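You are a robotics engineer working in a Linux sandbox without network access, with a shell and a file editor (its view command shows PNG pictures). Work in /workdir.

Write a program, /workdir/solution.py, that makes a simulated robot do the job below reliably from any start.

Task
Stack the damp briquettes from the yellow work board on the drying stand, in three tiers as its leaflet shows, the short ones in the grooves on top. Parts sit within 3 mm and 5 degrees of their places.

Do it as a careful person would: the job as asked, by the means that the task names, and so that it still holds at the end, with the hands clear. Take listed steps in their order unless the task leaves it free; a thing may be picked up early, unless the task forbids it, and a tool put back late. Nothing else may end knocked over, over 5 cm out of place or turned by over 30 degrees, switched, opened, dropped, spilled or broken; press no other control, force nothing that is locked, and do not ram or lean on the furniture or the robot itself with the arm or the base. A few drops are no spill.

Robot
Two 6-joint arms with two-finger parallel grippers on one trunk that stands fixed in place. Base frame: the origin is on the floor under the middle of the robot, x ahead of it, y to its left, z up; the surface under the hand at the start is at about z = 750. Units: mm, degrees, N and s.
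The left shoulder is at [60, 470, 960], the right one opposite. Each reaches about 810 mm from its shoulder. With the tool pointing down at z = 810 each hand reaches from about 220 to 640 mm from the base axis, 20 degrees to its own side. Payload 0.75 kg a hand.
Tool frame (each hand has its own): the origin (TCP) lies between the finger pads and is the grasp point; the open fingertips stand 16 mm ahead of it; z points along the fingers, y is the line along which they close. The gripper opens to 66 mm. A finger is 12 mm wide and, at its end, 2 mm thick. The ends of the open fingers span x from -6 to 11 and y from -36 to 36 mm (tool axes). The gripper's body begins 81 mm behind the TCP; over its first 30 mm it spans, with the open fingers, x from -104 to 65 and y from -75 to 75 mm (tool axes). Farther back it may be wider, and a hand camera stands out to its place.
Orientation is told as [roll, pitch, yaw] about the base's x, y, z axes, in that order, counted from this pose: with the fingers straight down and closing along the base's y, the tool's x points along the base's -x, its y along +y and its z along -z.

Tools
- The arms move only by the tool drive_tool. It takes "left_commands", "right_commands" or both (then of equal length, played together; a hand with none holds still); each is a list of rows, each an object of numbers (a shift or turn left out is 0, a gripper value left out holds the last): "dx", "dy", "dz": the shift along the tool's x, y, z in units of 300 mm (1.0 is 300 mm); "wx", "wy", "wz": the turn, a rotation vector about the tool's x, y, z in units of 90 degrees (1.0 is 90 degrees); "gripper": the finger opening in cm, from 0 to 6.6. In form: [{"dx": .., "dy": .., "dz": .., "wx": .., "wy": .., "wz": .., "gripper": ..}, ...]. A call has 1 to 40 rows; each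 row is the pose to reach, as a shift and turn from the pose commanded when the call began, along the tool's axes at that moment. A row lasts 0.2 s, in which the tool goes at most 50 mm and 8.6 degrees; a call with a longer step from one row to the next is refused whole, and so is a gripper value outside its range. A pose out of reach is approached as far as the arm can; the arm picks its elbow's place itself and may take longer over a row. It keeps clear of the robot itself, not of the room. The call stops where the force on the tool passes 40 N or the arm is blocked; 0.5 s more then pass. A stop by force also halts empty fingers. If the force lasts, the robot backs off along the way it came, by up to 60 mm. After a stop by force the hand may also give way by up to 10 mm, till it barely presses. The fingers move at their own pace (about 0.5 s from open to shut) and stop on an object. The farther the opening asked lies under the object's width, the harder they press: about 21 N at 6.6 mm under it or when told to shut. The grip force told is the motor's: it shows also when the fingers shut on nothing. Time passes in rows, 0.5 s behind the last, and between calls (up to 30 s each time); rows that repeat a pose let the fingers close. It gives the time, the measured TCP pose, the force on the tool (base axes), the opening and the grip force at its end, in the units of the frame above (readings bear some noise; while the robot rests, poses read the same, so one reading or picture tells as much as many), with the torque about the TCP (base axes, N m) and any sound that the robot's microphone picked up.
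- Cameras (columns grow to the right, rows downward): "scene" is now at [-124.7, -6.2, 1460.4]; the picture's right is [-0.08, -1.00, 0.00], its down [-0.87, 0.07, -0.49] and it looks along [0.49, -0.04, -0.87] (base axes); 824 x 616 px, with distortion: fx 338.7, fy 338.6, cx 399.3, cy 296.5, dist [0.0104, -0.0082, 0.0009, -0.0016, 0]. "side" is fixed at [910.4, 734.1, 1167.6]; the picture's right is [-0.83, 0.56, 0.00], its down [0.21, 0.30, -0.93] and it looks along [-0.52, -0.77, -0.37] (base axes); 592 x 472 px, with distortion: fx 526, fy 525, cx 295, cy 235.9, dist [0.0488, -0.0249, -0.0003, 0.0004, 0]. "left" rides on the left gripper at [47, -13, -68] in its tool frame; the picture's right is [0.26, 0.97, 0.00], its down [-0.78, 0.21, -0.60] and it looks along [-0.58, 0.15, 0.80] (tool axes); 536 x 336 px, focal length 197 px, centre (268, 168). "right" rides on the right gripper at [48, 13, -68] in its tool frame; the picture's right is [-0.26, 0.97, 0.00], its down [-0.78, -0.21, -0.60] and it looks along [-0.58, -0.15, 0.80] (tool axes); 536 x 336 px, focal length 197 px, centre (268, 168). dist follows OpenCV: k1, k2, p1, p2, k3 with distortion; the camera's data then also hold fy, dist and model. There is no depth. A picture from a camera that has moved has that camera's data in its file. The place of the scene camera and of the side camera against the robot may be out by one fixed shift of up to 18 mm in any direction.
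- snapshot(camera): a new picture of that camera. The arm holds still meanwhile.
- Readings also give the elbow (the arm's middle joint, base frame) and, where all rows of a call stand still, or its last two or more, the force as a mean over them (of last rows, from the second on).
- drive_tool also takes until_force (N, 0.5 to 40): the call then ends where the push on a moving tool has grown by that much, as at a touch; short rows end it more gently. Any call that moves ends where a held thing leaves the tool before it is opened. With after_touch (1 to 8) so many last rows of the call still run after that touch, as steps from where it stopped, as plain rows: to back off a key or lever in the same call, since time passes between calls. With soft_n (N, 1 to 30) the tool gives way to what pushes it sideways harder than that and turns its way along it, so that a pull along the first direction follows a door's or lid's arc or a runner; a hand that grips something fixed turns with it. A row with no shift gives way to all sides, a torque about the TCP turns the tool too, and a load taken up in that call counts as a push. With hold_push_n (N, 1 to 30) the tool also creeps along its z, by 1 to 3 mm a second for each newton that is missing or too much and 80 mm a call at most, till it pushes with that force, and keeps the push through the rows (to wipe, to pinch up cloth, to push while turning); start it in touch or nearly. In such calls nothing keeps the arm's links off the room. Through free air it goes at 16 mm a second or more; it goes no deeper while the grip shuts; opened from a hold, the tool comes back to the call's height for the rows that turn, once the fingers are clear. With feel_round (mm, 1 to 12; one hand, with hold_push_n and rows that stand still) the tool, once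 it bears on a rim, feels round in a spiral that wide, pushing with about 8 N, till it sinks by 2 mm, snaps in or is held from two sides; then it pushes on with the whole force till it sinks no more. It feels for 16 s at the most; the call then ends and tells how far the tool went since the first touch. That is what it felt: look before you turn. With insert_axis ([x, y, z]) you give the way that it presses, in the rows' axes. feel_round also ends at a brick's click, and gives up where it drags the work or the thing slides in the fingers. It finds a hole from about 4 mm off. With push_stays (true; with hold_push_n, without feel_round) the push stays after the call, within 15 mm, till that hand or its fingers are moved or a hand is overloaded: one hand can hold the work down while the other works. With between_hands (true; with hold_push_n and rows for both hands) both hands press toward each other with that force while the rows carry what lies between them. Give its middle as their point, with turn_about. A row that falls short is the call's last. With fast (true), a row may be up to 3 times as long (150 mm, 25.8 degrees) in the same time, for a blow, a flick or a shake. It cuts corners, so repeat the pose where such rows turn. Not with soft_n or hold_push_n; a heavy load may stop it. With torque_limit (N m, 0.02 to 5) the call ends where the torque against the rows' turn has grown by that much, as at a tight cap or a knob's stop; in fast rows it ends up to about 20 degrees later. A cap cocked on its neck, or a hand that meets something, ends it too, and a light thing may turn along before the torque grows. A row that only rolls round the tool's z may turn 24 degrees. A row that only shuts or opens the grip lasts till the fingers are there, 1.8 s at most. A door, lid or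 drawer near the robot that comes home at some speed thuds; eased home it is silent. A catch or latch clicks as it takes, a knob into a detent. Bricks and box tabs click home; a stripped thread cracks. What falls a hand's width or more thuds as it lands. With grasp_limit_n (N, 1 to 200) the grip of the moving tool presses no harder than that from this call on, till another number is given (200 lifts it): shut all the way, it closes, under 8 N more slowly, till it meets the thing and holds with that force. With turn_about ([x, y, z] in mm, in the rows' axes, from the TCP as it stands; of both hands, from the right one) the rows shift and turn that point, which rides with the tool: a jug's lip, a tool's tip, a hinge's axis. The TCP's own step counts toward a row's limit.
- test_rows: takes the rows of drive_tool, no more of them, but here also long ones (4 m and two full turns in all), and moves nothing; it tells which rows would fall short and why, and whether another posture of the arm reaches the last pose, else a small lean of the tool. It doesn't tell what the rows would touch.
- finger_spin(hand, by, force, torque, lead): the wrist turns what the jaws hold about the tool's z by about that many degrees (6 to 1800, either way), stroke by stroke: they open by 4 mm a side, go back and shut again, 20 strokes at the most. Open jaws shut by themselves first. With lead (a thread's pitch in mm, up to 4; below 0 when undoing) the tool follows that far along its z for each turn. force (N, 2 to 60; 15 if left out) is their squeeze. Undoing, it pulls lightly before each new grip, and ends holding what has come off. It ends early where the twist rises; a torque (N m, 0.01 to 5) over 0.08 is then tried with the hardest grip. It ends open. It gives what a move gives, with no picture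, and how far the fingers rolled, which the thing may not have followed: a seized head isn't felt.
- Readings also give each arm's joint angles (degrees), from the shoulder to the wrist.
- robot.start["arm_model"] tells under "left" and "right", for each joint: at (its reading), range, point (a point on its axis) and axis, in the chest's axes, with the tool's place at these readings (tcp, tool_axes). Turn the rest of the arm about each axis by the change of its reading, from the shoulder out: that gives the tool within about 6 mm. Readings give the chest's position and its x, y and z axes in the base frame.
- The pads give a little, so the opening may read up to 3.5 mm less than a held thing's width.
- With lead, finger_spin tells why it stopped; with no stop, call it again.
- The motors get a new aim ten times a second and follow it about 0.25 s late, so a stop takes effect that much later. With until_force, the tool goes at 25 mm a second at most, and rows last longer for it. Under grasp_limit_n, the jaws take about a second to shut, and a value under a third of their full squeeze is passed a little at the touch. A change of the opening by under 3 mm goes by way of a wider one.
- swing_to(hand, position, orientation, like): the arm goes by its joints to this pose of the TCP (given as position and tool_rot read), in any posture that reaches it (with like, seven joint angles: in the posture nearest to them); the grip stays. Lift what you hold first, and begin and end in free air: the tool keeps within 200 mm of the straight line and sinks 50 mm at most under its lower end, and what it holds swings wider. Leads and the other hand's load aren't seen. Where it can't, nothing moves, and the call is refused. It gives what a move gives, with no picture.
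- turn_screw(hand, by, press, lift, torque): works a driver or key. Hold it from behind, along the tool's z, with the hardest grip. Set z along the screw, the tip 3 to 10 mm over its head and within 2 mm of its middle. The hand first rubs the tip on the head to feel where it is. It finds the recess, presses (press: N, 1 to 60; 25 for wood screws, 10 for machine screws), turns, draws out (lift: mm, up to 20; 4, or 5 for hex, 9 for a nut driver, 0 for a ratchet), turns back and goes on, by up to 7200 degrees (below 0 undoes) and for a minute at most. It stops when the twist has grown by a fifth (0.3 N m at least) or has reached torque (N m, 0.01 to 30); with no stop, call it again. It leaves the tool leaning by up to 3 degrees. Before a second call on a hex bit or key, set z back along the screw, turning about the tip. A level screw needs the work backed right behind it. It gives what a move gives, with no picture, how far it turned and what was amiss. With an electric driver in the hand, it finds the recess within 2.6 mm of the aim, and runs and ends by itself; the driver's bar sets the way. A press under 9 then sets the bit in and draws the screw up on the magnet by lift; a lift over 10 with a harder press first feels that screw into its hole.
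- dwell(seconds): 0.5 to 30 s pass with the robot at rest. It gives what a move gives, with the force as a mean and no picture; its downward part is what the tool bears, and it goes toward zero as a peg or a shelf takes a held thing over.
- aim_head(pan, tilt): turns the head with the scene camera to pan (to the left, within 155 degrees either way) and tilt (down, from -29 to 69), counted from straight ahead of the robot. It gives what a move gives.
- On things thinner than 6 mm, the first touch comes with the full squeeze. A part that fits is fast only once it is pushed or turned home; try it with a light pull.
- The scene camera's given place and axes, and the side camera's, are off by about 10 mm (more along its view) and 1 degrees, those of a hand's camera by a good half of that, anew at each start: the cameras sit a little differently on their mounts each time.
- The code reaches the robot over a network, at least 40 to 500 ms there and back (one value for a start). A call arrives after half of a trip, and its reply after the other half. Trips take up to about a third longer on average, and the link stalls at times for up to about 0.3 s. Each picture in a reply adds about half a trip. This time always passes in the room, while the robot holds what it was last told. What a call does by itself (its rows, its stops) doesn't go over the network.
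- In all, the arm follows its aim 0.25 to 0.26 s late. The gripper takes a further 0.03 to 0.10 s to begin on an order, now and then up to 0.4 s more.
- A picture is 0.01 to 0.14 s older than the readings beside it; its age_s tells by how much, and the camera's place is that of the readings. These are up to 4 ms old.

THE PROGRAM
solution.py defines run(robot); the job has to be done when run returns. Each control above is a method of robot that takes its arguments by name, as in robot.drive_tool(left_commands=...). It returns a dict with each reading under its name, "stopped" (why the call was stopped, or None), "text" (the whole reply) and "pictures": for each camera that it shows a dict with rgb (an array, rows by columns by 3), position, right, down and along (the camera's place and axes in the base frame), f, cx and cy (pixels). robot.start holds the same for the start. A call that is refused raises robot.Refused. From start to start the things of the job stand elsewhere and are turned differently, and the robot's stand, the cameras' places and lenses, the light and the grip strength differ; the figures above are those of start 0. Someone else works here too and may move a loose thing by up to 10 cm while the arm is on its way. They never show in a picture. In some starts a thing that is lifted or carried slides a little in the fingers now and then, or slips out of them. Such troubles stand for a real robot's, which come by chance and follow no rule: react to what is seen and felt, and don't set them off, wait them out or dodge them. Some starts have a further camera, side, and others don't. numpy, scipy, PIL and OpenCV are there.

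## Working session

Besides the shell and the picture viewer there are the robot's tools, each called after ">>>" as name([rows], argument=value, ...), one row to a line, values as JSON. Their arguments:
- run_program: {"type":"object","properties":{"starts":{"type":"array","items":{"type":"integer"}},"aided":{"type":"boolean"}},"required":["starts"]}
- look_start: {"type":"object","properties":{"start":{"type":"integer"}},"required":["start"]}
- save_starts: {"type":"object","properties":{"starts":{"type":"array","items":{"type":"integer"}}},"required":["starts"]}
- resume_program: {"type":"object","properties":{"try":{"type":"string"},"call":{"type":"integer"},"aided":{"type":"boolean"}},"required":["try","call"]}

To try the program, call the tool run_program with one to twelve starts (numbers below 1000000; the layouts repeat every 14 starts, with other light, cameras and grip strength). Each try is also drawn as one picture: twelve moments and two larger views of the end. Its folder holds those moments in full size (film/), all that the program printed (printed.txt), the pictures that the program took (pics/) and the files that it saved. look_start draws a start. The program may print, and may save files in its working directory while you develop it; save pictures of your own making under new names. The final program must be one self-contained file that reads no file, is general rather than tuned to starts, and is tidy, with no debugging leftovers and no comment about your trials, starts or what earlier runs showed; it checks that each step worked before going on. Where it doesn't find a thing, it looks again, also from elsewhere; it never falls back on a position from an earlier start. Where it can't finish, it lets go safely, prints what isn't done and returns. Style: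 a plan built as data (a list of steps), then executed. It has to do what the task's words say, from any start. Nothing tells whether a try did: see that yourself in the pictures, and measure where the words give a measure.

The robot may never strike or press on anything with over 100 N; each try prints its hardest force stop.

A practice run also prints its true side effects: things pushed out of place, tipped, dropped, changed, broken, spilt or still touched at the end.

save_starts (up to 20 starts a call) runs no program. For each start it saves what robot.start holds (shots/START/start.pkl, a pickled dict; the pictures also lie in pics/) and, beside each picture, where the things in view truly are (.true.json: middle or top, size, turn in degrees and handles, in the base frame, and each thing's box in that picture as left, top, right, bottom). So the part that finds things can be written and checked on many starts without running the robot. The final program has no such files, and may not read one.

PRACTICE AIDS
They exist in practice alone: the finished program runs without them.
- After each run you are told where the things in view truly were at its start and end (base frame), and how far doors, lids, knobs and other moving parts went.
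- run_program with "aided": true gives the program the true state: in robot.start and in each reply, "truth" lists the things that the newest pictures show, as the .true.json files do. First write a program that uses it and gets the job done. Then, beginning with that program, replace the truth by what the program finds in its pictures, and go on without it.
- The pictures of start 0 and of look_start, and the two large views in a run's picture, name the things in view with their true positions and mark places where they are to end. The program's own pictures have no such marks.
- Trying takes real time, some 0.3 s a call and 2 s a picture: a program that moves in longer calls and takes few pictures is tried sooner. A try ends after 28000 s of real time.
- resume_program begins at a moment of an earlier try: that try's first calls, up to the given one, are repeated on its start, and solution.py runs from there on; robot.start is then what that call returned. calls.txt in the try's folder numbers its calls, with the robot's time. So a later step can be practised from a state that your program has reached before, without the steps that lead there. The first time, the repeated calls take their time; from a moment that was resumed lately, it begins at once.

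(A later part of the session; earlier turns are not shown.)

```bash
cd /workdir && cat src/e_world.py src/f_plan.py
```

```text
# ---------------------------------------------------------------- what lies where

COUNTS = {LONG: 12, SHORT: 3, RAIL: 4}
ON_FEET = np.eye(4)
ON_SIDE = pose((0, -35, 13), turn(X, -90))       # a rail that lies on its side, in the frame of its footprint
FLAT = np.array([5, 5, 0.01, 0.01, 0.01, 3])     # slack of a thing that can only slide about
SEARCHED_MARGIN = 190                            # parts are looked for up to this far off the board


def upright(body):
    """Whether a part rests the way it is to be stacked."""
    return body.pose[2, 2] > 0.9 if body.shape is RAIL else abs(body.pose[2, 0]) < 0.5


class World:
    """The fixtures and the parts, as far as they have been seen."""

    def __init__(self, view):
        yellow, orange = view.likeness(YELLOW), view.likeness(ORANGE)
        board = find_one(view, np.maximum(yellow, 0) - np.maximum(orange, 0), BOARD, BOARD_TOP,
                         range(-90, 90, 10), near=np.array([450, 0]), within=400)
        if board is None or board.fill < 0.15:
            raise Trouble("the work board is not in view")
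        self.board, self.platform = Body(BOARD, board.pose), Body(PLATFORM, pose())
        self.table, self.stand = Body(TABLE, self.find_table(view)), Body(STAND, self.find_stand(view))
        self.clutter, self.parts, self.mirages = [], [], []
        self.level(view, (24, 10, 5), 2.5)
        self.clutter = self.find_clutter(view)
        self.survey(view)
        self.level(view, (5, 4), 1)

    @property
    def bodies(self):
        return [self.stand, self.board, self.table, self.platform] + self.clutter + self.parts

    def loose(self, shape=None):
        return [p for p in self.parts if p.place is None and shape in (None, p.shape)]

    def missing(self, shape):
        return COUNTS[shape] - sum(p.shape is shape for p in self.parts)

    def find_table(self, view):
        """The middle of the table's near edge, or of where the table begins to show."""
        edges = self.board.pose @ pose([(-BOARD_HALF[0] - x, 0, TABLE_TOP - BOARD_TOP) for x in range(0, 200, 4)])
        lines = view.project(apply(edges, np.outer(range(-300, 301, 20), Y)))
        bare = (view.sample(view.likeness(ORANGE), lines) > 0).mean(1) > 0.15
        return edges[np.flatnonzero(bare).max(initial=0)]

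    def find_stand(self, view):
        image = np.maximum(view.likeness(BLUE), 0) - np.maximum(view.likeness(YELLOW), 0)
        stand = find_one(view, image, STAND, BOARD_TOP, range(-180, 0, 10), near=self.board.at, within=250)
        if stand is None or stand.fill < 0.1:
            raise Trouble("the drying stand is not in view")
        return stand.pose

    def level(self, view, spans, scale):
        """Set the camera's height and tilt by the board and what stands on it."""
        self.board.slack = self.stand.slack = FLAT * scale
        self.give_slack(self.parts)
        fit(view, self.bodies, [self.stand, self.board] + self.parts, np.diag([0, 0, 6, 0.6, 0.6, 0]) ** 2 * scale ** 2,
            pose(self.board.at), spans=spans)
        self.board.slack = self.stand.slack = None
        self.table.pose = self.find_table(view)

    def find_clutter(self, view):
        """The leaflet, and a bin at each end of the board where there is no bare table."""
        clutter, orange = [], view.likeness(ORANGE)
        for side in (-1, 1):
            strip = apply(self.board.pose, [(x, side * (BOARD_HALF[1] + y), -9) for x in range(-150, 151, 30)
                                            for y in (40, 70, 100)])
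            if (view.sample(orange, view.project(strip)[None]) > 0).mean() < 0.1:
                clutter.append(Body(BIN, self.table.pose @ pose((0, side * (BOARD_HALF[1] + 160), 0))))
        white = view.likeness(WHITE)
        white[:] = np.maximum(white, 0) - np.maximum(orange, 0) * 2
        leaflet = find_one(view, white, LEAFLET, TABLE_TOP, range(-60, 61, 10), near=self.board.at, within=900)
        return clutter + ([Body(LEAFLET, leaflet.pose)] if leaflet is not None and leaflet.fill > 0.4 else [])

    def over_board(self, points, margin=0.0):
        return (np.abs(apply(inverse(self.board.pose), points)[..., :2]) < BOARD_HALF + margin).all(-1)

    def resting(self, shape, spot, angle, stance=ON_FEET):
        """The pose of a part that rests on the board, on the table or across the board's edge."""
        along = np.array([-PEG_AT, PEG_AT]) if shape is RAIL else np.linspace(-1, 1, 9) * shape.corners[:, 0].max()
        level = pose((*spot[:2], 0), turn(Z, angle))
        ground = np.where(self.over_board(apply(level, np.outer(along, X))), BOARD_TOP, TABLE_TOP)
        slopes = np.linspace(-0.25, 0.25, 51)
        heights = (ground - np.outer(slopes, along)).max(1) + np.abs(slopes)
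        k = heights.argmin()
        lean = pose((0, 0, heights[k] + (0 if shape is RAIL else RADIUS)), turn(Y, -np.degrees(slopes[k])))
        return level @ lean @ stance

    def give_slack(self, parts):
        """Loose parts may slide; at the board's edge they may also lean."""
        for part in parts:
            corners = apply(part.pose, part.shape.hull.corners)
            at_edge = self.over_board(corners, 6).any() and not self.over_board(corners).all()
            rise, lean = (2.5, 4) if at_edge or self.on_stand(part) else (0.4, 0.4)
            part.pivot = pose()
            if part.place is not None:
                part.slack = np.array([0.7, 0.7, 0.7, 0.5, 0.3, 0.3] if part.shape is RAIL else [2, 2, 0.5, 0.01, 0.5, 2])
            elif part.shape is not RAIL:
                part.slack = np.array([4, 4, rise, 0.01, lean, 4])
            elif upright(part):
                part.slack = np.array([4, 4, rise, lean, lean / 4, 2])
            else:
                part.slack = np.array([4, rise, 4, lean + 2, 2, lean / 4])
        return parts

    def unexplained(self, view, material, others):
        """Where the picture shows this material, other than on things that are known."""
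        image = view.likeness(material)
        for body in others:
            if body.shape not in (BOARD, TABLE):
                blank(view, image, body)
        return image

    def spots(self, view, image, height, pitch):
        """Points of a grid over the work area round which the image marks something."""
        far = BOARD_HALF + SEARCHED_MARGIN
        grid = np.mgrid[-far[0]:far[0]:pitch, -far[1]:far[1]:pitch].reshape(2, -1).T
        grid = apply(self.board.pose, np.c_[grid, np.full(len(grid), height)])
        pixels = view.project(grid[:, None] + np.mgrid[-4:5, -4:5, 0:1].reshape(3, -1).T * pitch / 8)
        solid = cv2.erode((image > 0).astype(np.float32), None)
        return grid[(view.sample(solid, pixels) * view.shows(pixels)).sum(1) > 2]

    def settled(self, view, find, stance):
        """A found part, moved along the line of sight to where it can rest."""
        middle = find.shape.corners.mean(0)
        pixel = view.project(apply(find.pose, middle))[None]
        above = apply(stance, middle)[2] + (0 if find.shape is RAIL else RADIUS)
        spot = view.onto(pixel, BOARD_TOP + above)[0]
        if not self.over_board(spot):
            spot = view.onto(pixel, TABLE_TOP + above)[0]
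        spot -= turn(Z, heading(find.pose)) @ apply(stance, middle)
        return Body(find.shape, self.resting(find.shape, spot, heading(find.pose), stance))

    def on_stand(self, part):
        """Whether a part lies on the stand or on the stack, in its place or not."""
        return (np.abs(apply(inverse(self.stand.pose), part.at)[:2]) < STAND.corners[:, :2].max(0)).all()

    def in_work_area(self, points):
        beyond = np.maximum(np.abs(apply(inverse(self.board.pose), points)[..., :2]) - BOARD_HALF, 0)
        return (np.linalg.norm(beyond, axis=-1) < SEARCHED_MARGIN) & (apply(inverse(self.table.pose), points)[..., 0] > 0)

    def has_room(self, part):
        """Whether a part would not stick deep in something that is known."""
        others = [b for b in self.bodies if b is not part and b.shape not in (BOARD, TABLE, LEAFLET)]
        return (gaps(apply(part.pose, part.shape.probes), others) < -4).mean() < 0.08

    def admit(self, view, finds, stances, covers):
        """Fit new finds to the picture's edges, each in the stance that suits it best, and keep those that match."""
        new = [self.settled(view, find, stances[0]) for find in finds]
        if new:
            fit(view, self.bodies + covers + new, self.give_slack(new), spans=(10, 5, 4))
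        for part, find in zip(new, finds):
            if len(stances) > 1:
                twins = [self.settled(view, find, stance) for stance in stances]
                choose(view, self.bodies + covers, part, self.give_slack(twins))
                part.twins = [twin.pose for twin in twins]
            doubted = any(size(part.at - spot) < 20 for spot in self.mirages)
            clear = part.support > (0.62 if part.shape is RAIL else 0.75) and part.seen > (40 if doubted else 8)
            if clear and self.in_work_area(part.at) and self.has_room(part):
                self.parts.append(part)

    def discover(self, view, shapes, material, headings, stances, covers):
        """Add the parts of these shapes that the picture shows and that are not yet known."""
        image = self.unexplained(view, material, self.bodies + covers)
        guesses = [(shape, self.resting(shape, spot, angle, stances[0]))
                   for spot in self.spots(view, image, RADIUS, 70) for shape in shapes for angle in headings]
        self.admit(view, search(view, image, guesses, 40, 0.45), stances, covers)

    def discover_standing_rails(self, view, covers):
        """Add a rail between each two pegs, dark reddish spots on wood, that have wood between them."""
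        wood = self.unexplained(view, WOOD, self.bodies + covers)
        width = int(22 * view.f[0] / size(view.pose[:3, 3] - self.stand.at)) | 1
        green, disc = view.rgb[..., 1], cv2.getStructuringElement(cv2.MORPH_ELLIPSE, (width, width))
        dip = cv2.GaussianBlur(cv2.morphologyEx(green, cv2.MORPH_CLOSE, disc) - green, (0, 0), width / 8)
        marked = (dip == cv2.dilate(dip, disc)) & (dip > 0.3 * green) & (tint_of(view.rgb)[..., 0] > 0.07)
        marked &= cv2.blur(np.maximum(wood, 0), (width, width)) > 0.15
        pegs = view.onto(np.argwhere(marked)[:, ::-1], BOARD_TOP + TIER + 5)
        templates = []
        for a, b in itertools.combinations(pegs[self.in_work_area(pegs)], 2):
            if abs(size(b - a) - 2 * PEG_AT) < 12:
                angle = np.degrees(np.arctan2(b[1] - a[1], b[0] - a[0]))
                templates.append(Template(view, RAIL, pose((a + b) / 2 - (TIER + 5) * Z, turn(Z, angle)), 3))
        finds = []
        while templates and len(finds) <= self.missing(RAIL):
            find = max((t.best(wood) for t in templates), key=lambda f: f.score)
            if find.fill < 0.1:
                break
            finds.append(find)
            blank(view, wood, find, grow=0)
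            templates = [t for t in templates if np.abs(apply(inverse(find.pose), t.pose[:3, 3])[:2] / (200, 22)).max() > 1]
        self.admit(view, finds, [ON_FEET], covers)

    def survey(self, view, covers=(), held=()):
        """Follow the loose parts, forget those that are gone, and add those that are new."""
        loose, covers = [p for p in self.loose() if not self.on_stand(p) and p not in held], list(covers)
        if loose:
            fit(view, self.bodies + covers, self.give_slack(loose), spans=(6, 4))
            self.parts = [p for p in self.parts if p not in loose or p.support > 0.45 or p.seen < 8]
        self.add_new(view, covers)

    def add_new(self, view, covers):
        if self.missing(RAIL) > 0:
            self.discover_standing_rails(view, covers)
        if self.missing(RAIL) > 0:
            self.discover(view, [RAIL], WOOD, range(-180, 180, 6), [ON_SIDE, ON_FEET], covers)
        self.discover(view, [LONG, SHORT], COAL, range(-90, 90, 12), [ON_FEET], covers)
# ---------------------------------------------------------------- ways to hold a part

# The tool's pose in the part's frame and the fingers' widths, shut and open. Only a firm grip will do for stacking.
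Grip = namedtuple("Grip", "pose width opening cost firm", defaults=[True])
PITCHES = range(-60, 61, 15)
RELEASE_ROOM = 8.0                                 # how far the fingers open to let go


def grip_pose(point, axes, ahead):
    """The tool with the middle line of its fingers through a point, which lies so far ahead of the TCP."""
    return pose(point, axes @ DOWN) @ pose((-3.8, 0, -ahead))


def side_grips(shifts, cost=0.0):
    """Grips round a briquette. The shallower ones let the hand lean farther sideways."""
    return [Grip(grip_pose(X * shift, turn(Y, pitch), ahead), 2 * RADIUS, opening,
                 cost + (pitch / 50) ** 2 + (shift / 17) ** 2 + extra)
            for shift in shifts for pitch in PITCHES for ahead, opening, extra in ((5, 48, 0), (9, 45, 1), (13, 42, 4))]


def beam_grips():
    """Grips on a rail's beam: flat on a tooth, or, to reach farther, leaning on two edges in a notch."""
    flat = [Grip(grip_pose((shift, 0, 52), turn(Y, pitch), 3), 14, 32, (pitch / 50) ** 2 + (shift / 35) ** 2)
            for shift in (-NOTCH_PITCH, 0, NOTCH_PITCH) for pitch in PITCHES]
    return flat + [Grip(grip_pose((shift, 0, 51), turn(X, roll) @ turn(Y, pitch), 2), 17.5, 40, 4 + (pitch / 50) ** 2, False)
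                   for shift in (-NOTCH_PITCH / 2, NOTCH_PITCH / 2) for pitch in PITCHES[1:-1] for roll in (-36, 36)]


def leg_grips():
    """Grips on a rail's leg from under the beam. With these a rail can be turned about its length."""
    return [Grip(grip_pose((PEG_AT, -np.sign(lean) * 3, 20), turn(X, lean) @ turn(Z, spin), 6), 26, 42, 8, False)
            for lean in (-135, -115, -90, -55, -45, 45, 55, 90, 115, 135) for spin in (-90, 90)]


GRIPS = {LONG: side_grips((-30, -15, 0, 15, 30)),
         SHORT: [Grip(grip_pose(0 * X, turn(Z, 90), 6), 52, OPEN, 0)] + side_grips((0,), 3),
         RAIL: beam_grips() + leg_grips()}
ROLLS = np.array([0, -12, 12, -24, 24, -33, 33, -41, 41, -48, 48])
TURNS = np.array([turned(Z, flip) @ turned(X, roll) for roll in ROLLS for flip in (0, 180)])
TURN_COSTS = np.repeat((ROLLS / 25) ** 2, 2)       # turns leave a briquette as it is; only the first two a rail

# ---------------------------------------------------------------- keeping clear of things

FINGER_POINTS = np.vstack([np.linspace(s.corners[:4], s.corners[4:], 5).reshape(-1, 3) for s in FINGERS[1].solids[:2]]
                          + [[(x, y, z) for x in (-25, 22) for y in (10, 34) for z in (-55, -75)]])
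HAND_BALLS = np.array([(x, y, -96, 19) for x in (-16, 16) for y in (-58, -29, 0, 29, 58)]
                      + [(-83, 0, -108, 29), (-50, 0, -112, 25), (52, 0, -75, 26), (0, 0, -135, 36), (0, 0, -180, 42)])


def finger_points(tools, openings):
    points = FINGER_POINTS + Y * np.asarray(openings)[..., None, None] / 2
    return apply(tools, np.concatenate([points, points * (1, -1, 1)], -2))


def arm_balls(arm, joints):
    """Middles and radii of balls that cover the gripper's body and the arm, for each posture."""
    shoulder, elbow, wrist, _, _, tool = arm.calibration.links(joints)
    limbs = [np.linspace(a[:, :3, 3], b[:, :3, 3], 9, axis=1)[:, 1:] for a, b in ((shoulder, elbow), (elbow, wrist))]
    return np.concatenate([apply(tool, HAND_BALLS[:, :3]), *limbs], 1), np.r_[HAND_BALLS[:, 3], np.full(16, 36)]


def least_gaps(points, bodies, radii=0.0):
    """For each row of points, the least gap."""
    radii = np.broadcast_to(radii, points.shape[:2]).ravel()
    return gaps(points.reshape(-1, 3), bodies, radii, enough=25.0).reshape(points.shape[:2]).min(1)


def strain(arm, joints):
    """How awkward postures are: endless beyond the joints' ranges."""
    _, _, elbow, roll, pitch, spin = np.moveaxis(joints, -1, 0)
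    spare = np.minimum(joints - arm.linkage.low, arm.linkage.high - joints).min(-1)
    cost = (np.maximum(58 - elbow, 0) / 18) ** 2 + (np.maximum(35 - pitch, 0) / 12) ** 2
    cost += (np.maximum(8 - spare, 0) / 4) ** 2 + (roll / 70) ** 2 + (spin / 150) ** 2
    return np.where((spare > 1) & (elbow > STRAIGHTEST + 3) & (pitch > 14) & (np.abs(roll) < 110), cost, np.inf)


def squint(arm, tools):
    """How poorly the hand's camera looks down on the work from these poses."""
    return (np.maximum(np.degrees(np.arccos(-(tools @ arm.mount)[:, 2, 2])) - 40, 0) / 12) ** 2


def wariness(arm, tools):
    """How much these poses resemble those that led to trouble."""
    scale = np.array([40, 40, 40, 30, 30, 30])
    return sum(3 * np.exp(-((step_between(T, tools) / scale) ** 2).sum(-1)) for T in arm.mishaps if len(tools))


def crowding(arm, tools, openings, bodies):
    """How cramped it is to come to each pose along the fingers. These may graze the ground or a loose briquette."""
    count, tools = len(tools), (tools[:, None] @ pose(np.outer([0, -12, -30, -60], Z))).reshape(-1, 4, 4)
    middles, radii = arm_balls(arm, arm.calibration.solve(tools))
    gap = least_gaps(middles, bodies, radii).reshape(count, -1).min(1)
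    cost = np.where(gap > 4, np.maximum(14 - gap, 0) / 5, np.inf)
    points = finger_points(tools, np.repeat(openings, 4)).reshape(count, -1, 3)
    ground = [b for b in bodies if b.shape in (BOARD, TABLE)]
    soft = [b for b in bodies if b.shape in (LONG, SHORT) and b.place is None]
    for group, least in ((ground, -1.5), (soft, -6), ([b for b in bodies if b not in ground + soft], 1)):
        left = np.isfinite(cost)
        gap = least_gaps(points[left], group)
        cost[left] += np.where(gap > least, 0.6 * np.maximum(4 - gap, 0), np.inf)
    return cost


def detours(arm, goal):
    """Pairs of postures to go by on the way to the goal: first straight above both ends, then anywhere near them."""
    def raised(joints, height):
        return arm.calibration.solve(shifted(arm.calibration.forward(joints), height * Z)) if height else joints

    for up, down in sorted(itertools.product((0, 30, 60, 100, 150, 210), repeat=2), key=sum):
        yield raised(arm.joints, up), raised(goal, down)
    rng = np.random.default_rng(0)
    for share in np.linspace(0.3, 1, 200):
        aside = rng.normal((0, -15, 0, 0, 10, 0), (15, 10, 10, 0, 10, 0), (2, 6)) * share * rng.integers(2, size=(2, 1))
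        yield np.array([arm.joints, goal]) + aside


def route(arm, goal, bodies, opening, margin=14.0):
    """Postures that lead clear of everything to the goal posture, as low as may be."""
    best, best_lack = None, 6.0
    for first, second in detours(arm, goal):
        corners = np.array([arm.joints, first, second, goal])
        if corners[1:3, 4].min() < 10 or corners[1:3, 2].min() < STRAIGHTEST - 2:
            continue
        path = arm.linkage.divide(corners, 18, 6)
        tools = arm.calibration.forward(path)
        points = finger_points(tools, opening)
        if arm.held is not None:
            points = np.concatenate([points, apply(tools @ arm.in_hand, arm.held.shape.probes)], 1)
        middles, radii = arm_balls(arm, path)
        gap = np.minimum(least_gaps(points, bodies), least_gaps(middles, bodies, radii))
        gone = np.r_[0, np.linalg.norm(np.diff(points, axis=0), axis=-1).max(1).cumsum()]
        lack = (np.minimum(margin, np.minimum(gap[0] + gone / 8, gap[-1] + (gone[-1] - gone) / 8)) - gap).max()
        if lack < 1.5:
            return corners[1:]
        if lack < best_lack:
            best, best_lack = corners[1:], lack
    if best is None:
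        raise Trouble(f"the {arm.name} arm has no free way")
    return best


# ---------------------------------------------------------------- choosing part, hand, grip and stopovers

Hold = namedtuple("Hold", "arm grip turn target")     # the tool is at the target's pose @ turn @ grip.pose
STOPOVER_COST = 4.0


class Options:
    """What it costs to have each hand, with each grip and turn, at each of some resting poses."""

    def __init__(self, targets, ways, turns, bodies):
        self.targets, self.ways, self.bodies = targets, ways, bodies
        self.grips = TURNS[:turns] @ np.array([grip.pose for _, grip in ways])[:, None]
        self.openings = np.array([grip.opening for _, grip in ways])
        own = TURN_COSTS[:turns] + np.array([grip.cost / 2 for _, grip in ways])[:, None]
        if turns > 2:
            own[finger_points(self.grips, self.openings[:, None])[..., 2].min(-1) < -RADIUS - 1.5] = np.inf
        self.cost = np.tile(own, (len(targets), 1, 1))
        self.cost[np.outer([t.place is not None for t in targets], [not grip.firm for _, grip in ways]) > 0] = np.inf
        for arm in {arm for arm, _ in ways}:
            its = np.isfinite(own) & self.ways_of(arm)
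            for cost, target in zip(self.cost, targets):
                tools = target.pose @ self.grips[its]
                awkward = strain(arm, arm.calibration.solve(tools))
                cost[its] += wariness(arm, tools) + (awkward if target.place is None else 2 * awkward + squint(arm, tools))
        self.known, self.best = np.zeros(self.cost.shape, bool), self.cost.min(2)

    def ways_of(self, arm):
        return np.array([[a is arm] for a, _ in self.ways])

    def hold(self, target, way):
        return Hold(*self.ways[way], TURNS[self.cost[target, way].argmin()], self.targets[target])

    def confirm(self, target, way):
        """Whether the cost of a way is final. If not, add what it costs to get the hand in, also for the next best."""
        arm, body, cost, known = self.ways[way][0], self.targets[target], self.cost[target], self.known[target]
        if known[way, cost[way].argmin()]:
            return True
        rank = np.where(self.ways_of(arm) & ~known, cost, np.inf)
        rank[way] -= 1000
        some = np.unravel_index(np.argsort(rank, axis=None)[:min(30, np.isfinite(rank).sum())], rank.shape)
        cost[some] += crowding(arm, body.pose @ self.grips[some], self.openings[some[0]],
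                               [b for b in self.bodies if b is not body])
        known[some], self.best[target] = True, cost.min(1)
        return False


def cheapest_chain(sources, spots, places):
    """The holds of the cheapest way from a source to a place, with up to two stopovers, and its cost."""
    for _ in range(2000):
        to_go, onward = [places.best.min(0)], []
        for _ in range(2 if spots.targets else 0):
            onward.append((spots.best + to_go[-1]).min(1) + STOPOVER_COST)
            to_go.append(np.minimum(to_go[-1], (spots.best + onward[-1][:, None]).min(0)))
        totals = sources.best + to_go[-1]
        if not np.isfinite(totals.min()):
            break
        source, way = np.unravel_index(totals.argmin(), totals.shape)
        chain = [(sources, source, way)]
        for level in reversed(range(len(onward))):
            if to_go[level + 1][way] < to_go[level][way]:
                spot = (spots.best[:, way] + onward[level]).argmin()
                chain.append((spots, spot, way))
                way = (spots.best[spot] + to_go[level]).argmin()
                chain.append((spots, spot, way))
        chain.append((places, places.best[:, way].argmin(), way))
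        if all(options.confirm(target, way) for options, target, way in chain[-1:] + chain[:-1]):
            return [options.hold(target, way) for options, target, way in chain], totals.min()
    return None, np.inf


def free_spots(world, shape, bodies, lying=False):
    """Poses on the board where a part may be set down for a while."""
    x, y = BOARD_HALF - (25, 45)
    grid = np.mgrid[-x:x:9j, -y:y:15j, 0:1].reshape(3, -1).T
    stances = [pose(RADIUS * Z)] if shape is not RAIL else [ON_FEET, ON_SIDE] if lying else [ON_FEET]
    stances = [turned(Z, angle) @ T for T in stances for angle in range(0, 360 if T is ON_SIDE else 180, 30)]
    poses = (world.board.pose @ pose(grid)[:, None] @ np.array(stances)).reshape(-1, 4, 4)
    if shape is RAIL:
        poses = poses[world.over_board(apply(poses, shape.hull.corners), -8).all(1)]
    others = [b for b in bodies if b.shape not in (BOARD, TABLE)]
    poses = poses[least_gaps(apply(poses, shape.probes[::3]), others) > 20]
    return [Body(shape, T) for T in poses]


def plan_transfer(world, arms, parts, targets, bodies):
    """The holds by which one of these parts gets to one of these targets, or None. A held part starts from the hand."""
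    shape, holder = parts[0].shape, next((arm for arm in arms if arm.held is parts[0]), None)
    ways, turns = [(arm, grip) for arm in arms for grip in GRIPS[shape]], 2 if shape is RAIL else len(TURNS)
    if holder is not None:
        firm = holder.grip_used.firm or (holder.grip_used.firm is not None and holder.width < 14.5)
        ways.append((holder, Grip(inverse(holder.in_hand), holder.width, holder.width + RELEASE_ROOM, 0, firm)))
    sources = Options(parts, ways, turns, bodies)
    if holder is not None:
        sources.best[0] = np.r_[np.full(len(ways) - 1, np.inf), 0]
        sources.known[:] = True
    bodies = [b for b in bodies if len(parts) > 1 or b is not parts[0]]
    ends = Options(targets, ways, min(turns, 14), bodies)
    chain, cost = cheapest_chain(sources, Options([], ways, 2, bodies), ends)
    if cost > STOPOVER_COST + 3:
        spots = free_spots(world, shape, bodies, lying=not all(map(upright, parts)))
        chain, cost = cheapest_chain(sources, Options(spots, ways, min(turns, 10), bodies), ends)
    return chain
```

```bash
cd /workdir && cat src/g_job.py; cat tmp/devtail.py
```

```text
# ---------------------------------------------------------------- the plan (places in the stand's frame)

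Step = namedtuple("Step", "name shape places")


def tier(k):
    return [pose((x * NOTCH_PITCH, 0, FIRST_TIER + k * TIER + RADIUS), turn(Z, 90)) for x in (-1.5, -0.5, 0.5, 1.5)]


def rails(k):
    return [pose((0, y * RAIL_GAP, FIRST_TIER + k * TIER)) for y in (-0.5, 0.5)]


def grooves(*numbers):
    rise = np.sqrt((2 * RADIUS) ** 2 - (NOTCH_PITCH / 2) ** 2)
    return [shifted(tier(2)[k], (NOTCH_PITCH / 2, 0, rise)) for k in numbers]


PLAN = [Step("first tier", LONG, tier(0)),
        Step("first pair of rails", RAIL, rails(0)),
        Step("second tier", LONG, tier(1)),
        Step("second pair of rails", RAIL, rails(1)),
        Step("third tier", LONG, tier(2)),
        Step("middle groove", SHORT, grooves(1)),
        Step("outer grooves", SHORT, grooves(0, 2))]

# ---------------------------------------------------------------- carrying it out

PARKING = {"left": pose((260, 620, 1080), DOWN), "right": pose((240, -620, 1100), DOWN)}
HEAD = dict(pan=5, tilt=54)
SQUEEZE = {LONG: 16, SHORT: 16, RAIL: 200}                  # N; the damp ones are held gently
ROUGH = np.array([1.2, 1.2, 1.5, 2.0, 2.0, 1.5])            # tolerances: mm along x, y, z and degrees about them
FINE = np.array([0.5, 0.5, 0.9, 0.8, 0.8, 0.4])
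CLEARANCE = {LONG: 2.3, SHORT: 2.0, RAIL: 1.0}              # parts are lined up this high, clear of what is below
SEATED = {LONG: (2.4, 3.5, 4), SHORT: (2.8, 4.5, 4), RAIL: (4, 4, 4)}     # the misfit that a stacked part may show


def misfit(part, place):
    """How far a part is from a place: mm sideways, mm in height and degrees. It may lie either way round."""
    off = inverse(place) @ part.pose
    cosine = abs(off[0, 0]) if part.shape is not RAIL else min(abs(off[0, 0]), off[2, 2])
    return np.array([size(off[:2, 3]), abs(off[2, 3]), np.degrees(np.arccos(min(cosine, 1)))])


class Job:
    def __init__(self, robot):
        self.robot, self.world, self.eye, self.carried = robot, None, None, None
        self.arms = [Arm(robot, name) for name in PARKING]

    # ------------------------------------------------------------ looking

    def scene_view(self):
        view = View(self.robot.snapshot(camera="scene")["pictures"]["scene"])
        view.pose = view.pose if self.eye is None else self.eye
        return view

    def survey(self):
        for arm in self.arms:
            self.park(arm)
        self.world.survey(self.scene_view(), held=[arm.held for arm in self.arms])

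    def look(self, arm, spans, view=None):
        """Fit what is near the hand to a picture of its camera, which also tells where the hand truly is."""
        view = view or arm.snapshot()
        if not (self.match(arm, view, spans, 1) or self.match(arm, view, (30, 10, 4), 4)):
            raise Trouble(f"the {arm.name} hand's picture does not show what was expected")
        if arm.held is not None:
            self.find_in_hand(arm, view)
        return view

    def match(self, arm, view, spans, leeway):
        """Tells whether the picture shows the stand and the board as expected. Only then is it believed."""
        world, tool, fingers = self.world, arm.tool, arm.fingers()
        near = [p for p in world.parts if size(p.at - tool[:3, 3]) < 240 and p is not arm.held]
        wanted = [world.stand, world.board] + world.give_slack(near)
        before, view.pose, world.board.slack = [body.pose for body in wanted], tool @ arm.mount, FLAT / 4
        step, doubt = fit(view, world.bodies + fingers, wanted, arm.calibration.tool_doubt(arm.joints) * leeway, tool,
                          fingers + [p for p in world.parts if p is arm.held], spans)
        world.board.slack = None
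        matched = all((b.support - least) * b.seen > -6 for b, least in ((world.stand, 0.72), (world.board, 0.35)))
        for body, T in zip(wanted, before):
            if not matched or body.support < 0.5:
                body.pose = T
        if matched:
            arm.calibration.correct(arm.joints, step, doubt)
        if arm.held is not None:
            arm.held.pose = arm.tool @ arm.in_hand
        return matched

    def find_in_hand(self, arm, view):
        """See how the held part sits between the fingers. If it has shifted there, seek it farther afield."""
        part, bodies, firm = arm.held, self.world.bodies + arm.fingers(), arm.grip_used.firm
        start, (closing, tcp) = part.pose, inverse(arm.in_hand)[:3, 1::2].T
        view.pose, part.pivot = arm.tool @ arm.mount, pose(tcp * (part.shape is RAIL))
        part.slack = np.r_[2.5 - 2.1 * np.abs(closing), (0.8 if firm else 3) + 2.2 * np.abs(closing)]
        part.slack[3] *= 1 if part.shape is RAIL else 0.001
        fit(view, bodies, [part], spans=(10, 5, 4))
        if part.support < 0.7:
            moves = [np.zeros(6)] + [np.r_[way * mm, 0 * X] for way in (np.cross(closing, Z), Z) for mm in (-12, -6, 6, 12)]
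            if abs(closing[0]) < 0.5:
                moves += [np.r_[0 * X, closing * degrees] for degrees in (-30, -20, -10, 10, 20, 30)]
            if part.shape is RAIL and not firm:
                moves += [np.r_[0 * X, X * degrees] for degrees in (-36, -24, -12, 12, 24, 36)]
            rivals = [Body(part.shape, start @ part.pivot @ step_pose(move) @ inverse(part.pivot)) for move in moves]
            for rival in rivals:
                rival.pivot, rival.slack = part.pivot, part.slack * (1.5 if firm else 2.5)
            choose(view, bodies, part, rivals, (20, 10, 5, 4), lead=8)
        if part.support < 0.45 or part.seen < 12:
            part.pose = start
        arm.in_hand = inverse(arm.tool) @ part.pose

    def identify(self, arm, view, part):
        """Make sure from close by whether a briquette is long or short, or whether a rail stands or lies."""
        rivals = [Body(RAIL, T) for T in part.twins] if part.shape is RAIL else [
            Body(shape, part.pose @ pose(X * mm)) for shape in (LONG, SHORT) for mm in (-15.5, 15.5)]
        if rivals:
            choose(view, self.world.bodies + arm.fingers(), part, self.world.give_slack(rivals), (22, 8, 4), lead=5)

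    def search(self, shape):
        """Look over the work area with the hands' cameras till a loose part of this shape is found."""
        world = self.world
        doubtful = [p.at for p in world.loose() if shape is not RAIL and world.missing(p.shape) < 0]
        grid = [(x, y, 0) for y in (0, 230, -230, -420) for x in (60, 230, -110)]
        for point in doubtful + list(apply(world.board.pose, grid)):
            arm = min(self.arms, key=lambda a: size(a.linkage.shoulder - point))
            try:
                self.clear_way_for(arm)
                self.go(arm, self.viewpoint(arm, point, 190), OPEN)
                view = self.look(arm, (14, 6, 4))
            except Trouble:
                continue
            for part in [p for p in world.loose() if p.shape is not RAIL and p.seen > 30]:
                self.identify(arm, view, part)
            if not world.loose(shape):
                world.add_new(view, arm.fingers())
            if world.loose(shape):
                return
        raise Trouble(f"no further {shape.name} is to be seen")

    def viewpoint(self, arm, point, distance):
        """An easy posture in which the hand's camera sees a point."""
        aside = unit(np.cross(Z, arm.linkage.shoulder - point))
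        leans, yaws = np.arange(0, 50, 5), np.arange(-90, 91, 30)
        tools = pose(point) @ turned(aside, leans)[:, None] @ turned(Z, yaws) @ pose(distance * Z, DOWN)
        joints = arm.calibration.solve(tools)
        cost = strain(arm, joints) + (leans[:, None] / 25) ** 2
        return joints.reshape(-1, 6)[cost.argmin()]

    def calibrate(self, arm):
        """Find the camera on the hand by the fingers' outline, and the hand in the world by the stand."""
        world, good = self.world, 0
        for distance, opening in ((190, OPEN), (120, 36), (240, 50), (160, OPEN), (200, 36), (140, 50)):
            self.go(arm, self.viewpoint(arm, world.stand.at, distance), opening)
            view, fingers = arm.snapshot(), arm.fingers()
            fit(view, fingers, fingers, np.diag([5, 5, 5, 0.4, 0.4, 0.4]) ** 2 / (1 + 3 * good), spans=(45, 14, 6, 4))
            if sum(finger.support for finger in fingers) < 1.35:
                continue
            arm.mount = inverse(arm.tool) @ view.pose
            if not good:
                arm.calibration = Calibration(arm.linkage)
                view.pose, doubt = arm.tool @ arm.mount, arm.calibration.tool_doubt(arm.joints)
                arm.calibration.correct(arm.joints, align(view, world.bodies + arm.fingers(), doubt, arm.tool), doubt)
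            good = good + 1 if self.match(arm, view, (14, 6, 4), 1) and world.stand.seen > 100 else 0
            if good == 2:
                return self.park(arm)
        raise Trouble(f"the {arm.name} hand's camera does not find the stand")

    # ------------------------------------------------------------ moving

    def go(self, arm, joints, opening=None):
        obstacles = [b for b in self.world.bodies if b is not arm.held]
        arm.travel(route(arm, joints, obstacles, max(arm.width, opening or 0)), opening)

    def park(self, arm):
        joints = arm.linkage.solve(PARKING[arm.name])
        if np.abs(arm.joints - joints).max() > 5:
            self.go(arm, joints)

    def clear_way_for(self, arm):
        for other in self.arms:
            if other is not arm:
                self.park(other)

    def get_ready(self):
        for arm in self.arms:
            here = arm.linkage.forward(arm.joints)
            above = shifted(here, Z * max(PARKING[arm.name][2, 3] - here[2, 3], 0))
            arm.travel([arm.linkage.solve(T, 30) for T in (above, PARKING[arm.name])], OPEN)
            arm.take_aim()
        self.robot.aim_head(**HEAD)
        view = self.scene_view()
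        self.world, self.eye = World(view), view.pose
        for arm in self.arms:
            self.calibrate(arm)

    def take(self, hold):
        """Look at a part from above, close in, grip it, lift it and see how it sits in the hand."""
        arm, grip, part = hold.arm, hold.grip, hold.target
        shape, stance = part.shape, upright(part)

        def tool(back):
            return part.pose @ hold.turn @ grip.pose @ pose(-back * Z)

        self.clear_way_for(arm)
        self.go(arm, arm.calibration.solve(tool(75)), grip.opening)
        for back, spans in ((34, (22, 8, 4)), (3, (10, 5, 4))):
            view = self.look(arm, spans)
            if back > 30:
                self.identify(arm, view, part)
            if part.support < 0.55:
                self.world.parts.remove(part)
                self.world.mirages.append(part.at)
            if part.support < 0.55 or part.shape is not shape or upright(part) != stance:
                raise Trouble(f"the {shape.name} is not where it seemed to be")
            arm.glide(tool(back))
        arm.settle(tool(0), ROUGH)
        arm.grip(0, SQUEEZE[shape])
        if abs(arm.width - grip.width + 1) > (4 if grip.firm else 7):
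            arm.grip(grip.opening)
            arm.glide(tool(60))
            raise Trouble(f"the fingers did not close properly on the {shape.name}")
        arm.held, arm.in_hand, arm.grip_used = part, inverse(grip.pose), grip
        self.carried, part.twins = part, []
        arm.glide(shifted(arm.tool, 30 * Z))
        self.look(arm, (14, 6, 4))

    def put(self, hold):
        """Bring the held part over its target, line it up by eye, lower it, let go and see how it sits."""
        arm, part, target = hold.arm, hold.arm.held, hold.target
        on_pegs = part.shape is RAIL and target.place is not None
        last, tolerance = 19.0 if on_pegs else CLEARANCE[part.shape], ROUGH if target.place is None else FINE

        def tool(above):
            return shifted(target.pose, above * Z) @ hold.turn @ inverse(arm.in_hand)

        self.go(arm, arm.calibration.solve(tool(last + 28)))
        self.look(arm, (12, 5, 4))
        arm.glide(tool(last + 4))
        for _ in range(6):
            arm.settle(tool(last), tolerance)
            self.look(arm, (6, 4))
            if (part.support - 0.45) * part.seen < -3 and target.place is not None:
                arm.grip_used = arm.grip_used._replace(firm=None)
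                raise Trouble(f"it is not clear how the {part.shape.name} sits in the hand")
            if (np.abs(step_between(arm.tool, tool(last))) > 2 * tolerance).any():
                continue
            if not on_pegs:
                break
            arm.glide(tool(-3), pace=6, free=False)
            self.look(arm, (10, 5, 4))
            if (misfit(part, target.pose) < (2.5, 2.5, 2)).all():
                break
            arm.glide(tool(last + 4), free=False)
        else:
            raise Trouble(f"the {part.shape.name} could not be brought home")
        self.release(arm)
        self.look(arm, (10, 5, 4))
        if target.place is not None:
            if part.support < 0.5 or (misfit(part, target.pose) > SEATED[part.shape]).any():
                raise Trouble(f"the {part.shape.name} does not sit in its place")
            part.place = target.place
            part.pose = target.pose if on_pegs else part.pose

    def release(self, arm):
        part, arm.held, self.carried = arm.held, None, None
        part.pose = part.pose if part.shape is RAIL else shifted(levelled(part.pose), -CLEARANCE[part.shape] * Z)
        arm.grip(arm.width + RELEASE_ROOM)
        arm.glide(arm.tool @ pose(-40 * Z))

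    # ------------------------------------------------------------ the steps

    def open_places(self, step):
        places = [Body(step.shape, self.world.stand.pose @ place, place) for place in step.places]
        return [p for p in places if not any(part.place is p.place for part in self.world.parts)]

    def plan(self, parts, targets, bodies=None):
        return plan_transfer(self.world, self.arms, parts, targets, bodies or self.world.bodies)

    def carry(self, chain, targets):
        """Do the first stage of a chain. Where to put the part is decided anew once it is seen in the hand."""
        if chain is not None and self.carried is None:
            self.attempt(self.take, chain[0])
            chain = self.plan([self.carried], targets)
        if chain is None:
            raise Trouble(f"no hand can bring the {targets[0].shape.name} there")
        self.attempt(self.put, chain[1])

    @staticmethod
    def attempt(action, hold):
        """Take or put. If that fails, the same hold is less likely to be chosen again."""
        try:
            action(hold)
        except Trouble:
            hold.arm.mishaps.append(hold.target.pose @ hold.turn @ hold.grip.pose)
            raise

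    def make_room(self, parts, places):
        """Set aside a loose part that is in the way of those that are wanted."""
        world = self.world
        chain = self.plan(parts, places, [b for b in world.bodies if b not in world.loose()])
        if chain is None:
            raise Trouble(f"no hand reaches a {parts[0].shape.name}")

        def hindrance(body):
            return sum(min(crowding(h.arm, (h.target.pose @ h.turn @ h.grip.pose)[None], [h.grip.opening], [body])[0], 50)
                       + max(22 - gaps(apply(h.target.pose, h.target.shape.probes), [body]).min(), 0) for h in chain)

        blocker = max((p for p in world.loose() if p is not chain[0].target), key=hindrance, default=None)
        spots = [s for s in free_spots(world, blocker.shape, world.bodies)[::5] if not hindrance(s)] if blocker else []
        if not spots:
            raise Trouble(f"there is no room to handle a {parts[0].shape.name}")
        self.carry(self.plan([blocker], spots), spots)

    def transfer(self, step):
        """Bring one part to a place of the step, or at least nearer to that."""
        world, targets = self.world, self.open_places(step)
        astray = [self.carried] if self.carried else [p for p in world.loose() if world.on_stand(p)][:1]
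        if astray and astray[0].shape is not step.shape:
            targets = free_spots(world, astray[0].shape, world.bodies)
        elif not world.loose(step.shape):
            self.search(step.shape)
        parts = astray or world.loose(step.shape)
        chain = self.plan(parts, targets)
        if chain is None and not astray:
            self.make_room(parts, targets)
        else:
            self.carry(chain, targets)

    def fill(self, step):
        """Transfer parts till all places of the step are filled. Give up when that gets nowhere."""
        idle = 0
        while count := len(self.open_places(step)):
            try:
                self.survey()
                self.transfer(step)
            except Trouble as trouble:
                print(f"{step.name}: {trouble}")
                if self.carried and all(arm.held is None for arm in self.arms):
                    self.world.parts.remove(self.carried)
                    self.carried = None
            idle = idle + 1 if len(self.open_places(step)) >= count else 0
            if idle > 6:
                raise Trouble(f"the {step.name} makes no headway")

    def set_down(self, arm):
        """Put the held part on a free spot of the board, or else on whatever is straight below it."""
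        for _ in range(3):
            with contextlib.suppress(Trouble):
                if arm.held is not None:
                    spots = free_spots(self.world, arm.held.shape, self.world.bodies)
                    self.carry(self.plan([arm.held], spots), spots)
        if arm.held is not None:
            drops, below = np.arange(400), [b for b in self.world.bodies if b is not arm.held]
            gap = least_gaps(apply(shifted(arm.held.pose, -np.outer(drops, Z)), arm.held.shape.probes), below)
            arm.glide(shifted(arm.tool, -drops[np.argmax(gap < 2)] * Z), free=False)
            self.release(arm)

    def finish(self):
        """Set down what is still held, and take the hands away."""
        for arm in self.arms if self.world else ():
            try:
                self.set_down(arm)
                self.park(arm)
            except (Trouble, self.robot.Refused) as trouble:
                print(trouble)


def run(robot):
    job, to_do = Job(robot), list(PLAN)
    try:
        job.get_ready()
        while to_do:
            job.fill(to_do[0])
            to_do.pop(0)
    except (Trouble, robot.Refused) as trouble:
        print(f"Stopped: {trouble}. Not done: {', '.join(step.name for step in to_do)}.")
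    job.finish()


# ================================================================ DEV
import pickle, time, traceback, builtins
DEV = dict(calls=[], log=[], looks=[], t0=time.process_time())
def note(*a): DEV['log'].append('%d %.0f ' % (len(DEV['calls']), DEV.get('clock', 0)) + ' '.join(str(x) for x in a))
def print(*a): note('PRINT', *a); builtins.print(len(DEV['calls']), *a)
def f1(v, n=1): return ' '.join('%.*f' % (n, x) for x in np.ravel(v))
class Recorder:
    def __init__(s, robot): s.robot, s.start, s.Refused = robot, robot.start, robot.Refused
    def __getattr__(s, name):
        def call(**kw):
            t = time.time(); rep = getattr(s.robot, name)(**kw); DEV.setdefault('wall', []).append(time.time() - t)
            keep = {k: v for k, v in rep.items() if k != 'text' or rep.get('stopped')}
            DEV['calls'].append((name, kw, keep)); DEV['clock'] = rep.get('clock', DEV.get('clock', 0))
            if rep.get('stopped'): note('STOP', rep['stopped'], [f1(rep[h + k], 0) for h in ('left', 'right') for k in ('_position', '_wrist_force')])
            return rep
        return call
def wrap(cls, name, before=None, after=None):
    inner = getattr(cls, name)
    def outer(*a, **k):
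        c = before(*a, **k) if before else None
        r = inner(*a, **k)
        if after: after(c, r, *a, **k)
        return r
    setattr(cls, name, outer)
def tag(b): return b.shape.name[:2].upper() if b.place is not None else b.shape.name[:2]
_fit = fit
def fit(view, bodies, wanted, doubt=None, pivot=None, riders=(), spans=(14, 6, 4)):
    p0, v0, t = [b.pose for b in bodies], view.pose, time.process_time()
    r = _fit(view, bodies, wanted, doubt, pivot, riders, spans)
    DEV['looks'].append(dict(call=len(DEV['calls']), v0=v0, v=view.pose, doubt=doubt, pivot=pivot, spans=spans, riders=[bodies.index(b) for b in riders],
        bodies=[(b.shape.name if b.shape.name != 'finger' else 'finger%d' % (1 if b.shape is FINGERS[1] else -1), a, b.pose, b in wanted, b.slack, b.support, b.seen) for a, b in zip(p0, bodies)]))
    if doubt is not None or len(wanted) > 1: note('  fit#%d' % (len(DEV['looks']) - 1), 'step', f1(r[0]), '|', ' '.join('%s%s%.0f/%d' % ('*' if b in riders else '', tag(b), 100 * b.support, b.seen) for b in wanted if b.seen > 7), '%.1fs' % (time.process_time() - t))
    return r
def _dr(c, r, arm, path, *a, **k):
    note('    drive', arm.name[0], len(path), 'miss', f1(step_between(arm.calibration.forward(path[-1]), arm.tool)), 'dq', f1(path[-1] - c, 2), 'err', f1(arm.joints - path[-1], 2), 'F', f1(DEV['calls'][-1][2][arm.name + '_wrist_force'], 0))
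wrap(Arm, 'drive', lambda arm, *a, **k: arm.joints, _dr)
wrap(Arm, 'grip', None, lambda c, r, arm, *a, **k: note('   grip', a, arm.width, DEV['calls'][-1][2][arm.name + '_finger_force']))
def _hold(word):
    def f(job, h, *a):
        T = h.target.pose @ h.turn @ h.grip.pose
        note(word, h.arm.name, h.target.shape.name[:5], f1(h.target.at, 0), 'hd %.0f' % heading(h.target.pose), 'place' if h.target.place is not None else '', 'z', f1(T[:3, 2], 2), 'grip', f1(h.grip.pose[:3, 3]), 'q', f1(h.arm.calibration.solve(T), 0))
    return f
def _put(c, r, job, h, *a):
    S = job.world.stand.pose
    note('PLACED', ' ; '.join('%s %s' % (tag(p), f1((inverse(S) @ p.pose - p.place)[:3, 3]) + ' %.1fd' % misfit(p, S @ p.place)[2]) for p in job.world.parts if p.place is not None and p.place is h.target.place), 'lags', f1(h.arm.lags, 2))
wrap(Job, 'take', _hold('TAKE')); wrap(Job, 'put', _hold('PUT'), _put)
def _lk(c, r, job, arm, *a, **k):
    if arm.held is not None: note('   inhand', '%.0f/%.0f' % (100 * arm.held.support, arm.held.seen), 'at', f1(apply(inverse(job.world.stand.pose), arm.held.at)), '|', f1(arm.in_hand[:3, 3]), 'axis', f1(arm.in_hand[:3, 0], 3), 'up', f1(arm.in_hand[:3, 2], 2), 'w', arm.width)
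wrap(Job, 'look', None, _lk)
SHAPES = {s.name: s for s in (LONG, SHORT, RAIL, STAND, BOARD, TABLE, LEAFLET, BIN, PLATFORM)}
ALL_PLACES = [p for s in PLAN for p in s.places]
def state_of(job):
    w = job.world
    body = lambda b: (b.shape.name, b.pose, next((i for i, p in enumerate(ALL_PLACES) if p is b.place), None), {k: v for k, v in vars(b).items() if k not in ('shape', 'pose', 'place')})
    return dict(eye=job.eye, fixed=[body(b) for b in (w.stand, w.board, w.table, w.platform)], clutter=[body(b) for b in w.clutter], parts=[body(b) for b in w.parts],
                arms=[dict(errors=a.calibration.errors, doubt=a.calibration.doubt, lags=a.lags.copy(), mount=a.mount, aim=a.aim, joints=a.joints, width=a.width, held=a.held is not None) for a in job.arms])
def restore(job, s):
    def body(n, T, i, extra):
        b = Body(SHAPES[n], np.array(T), None if i is None else ALL_PLACES[i]); return b
    w = job.world = World.__new__(World); job.eye = np.array(s['eye'])
    w.stand, w.board, w.table, w.platform = [body(*b) for b in s['fixed']]; w.clutter = [body(*b) for b in s['clutter']]; w.parts = [body(*b) for b in s['parts']]; w.mirages = []
    for a, d in zip(job.arms, s['arms']):
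        a.calibration.errors, a.calibration.doubt, a.lags, a.mount, a.aim, a.joints, a.width = (np.array(d[k]) if k != 'width' else d[k] for k in ('errors', 'doubt', 'lags', 'mount', 'aim', 'joints', 'width'))
def _sv(job):
    DEV.setdefault('states', {})[len(DEV['calls'])] = state_of(job); note('SCENE')
wrap(Job, 'scene_view', lambda job: _sv(job) if job.world else None)
wrap(Job, 'survey', None, lambda c, r, job: note('SURVEY', [len(job.world.loose(s)) for s in (LONG, SHORT, RAIL)], 'cpu %.0f' % (time.process_time() - DEV['t0'])))
wrap(Job, 'get_ready', lambda job: DEV.__setitem__('job', job))
_run = run
def run(robot):
    rec = Recorder(robot)
    try:
        HOOK(rec) if 'HOOK' in globals() else _run(rec)
    except Exception:
        print(traceback.format_exc()[-900:])
    finally:
        job = DEV.pop('job', None)
        if job and job.world: DEV['end'] = state_of(job)
        DEV['start'] = dict(rec.start)
        open('log.txt', 'w').write('\n'.join(DEV['log']) + '\n')
        for _, _, rep in DEV['calls']:
            for p in (rep.get('pictures') or {}).values():
                if isinstance(p['rgb'], np.ndarray): p['rgb'] = cv2.imencode('.png', p['rgb'])[1].tobytes()
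        pickle.dump(DEV, open('dev.pkl', 'wb'))
```

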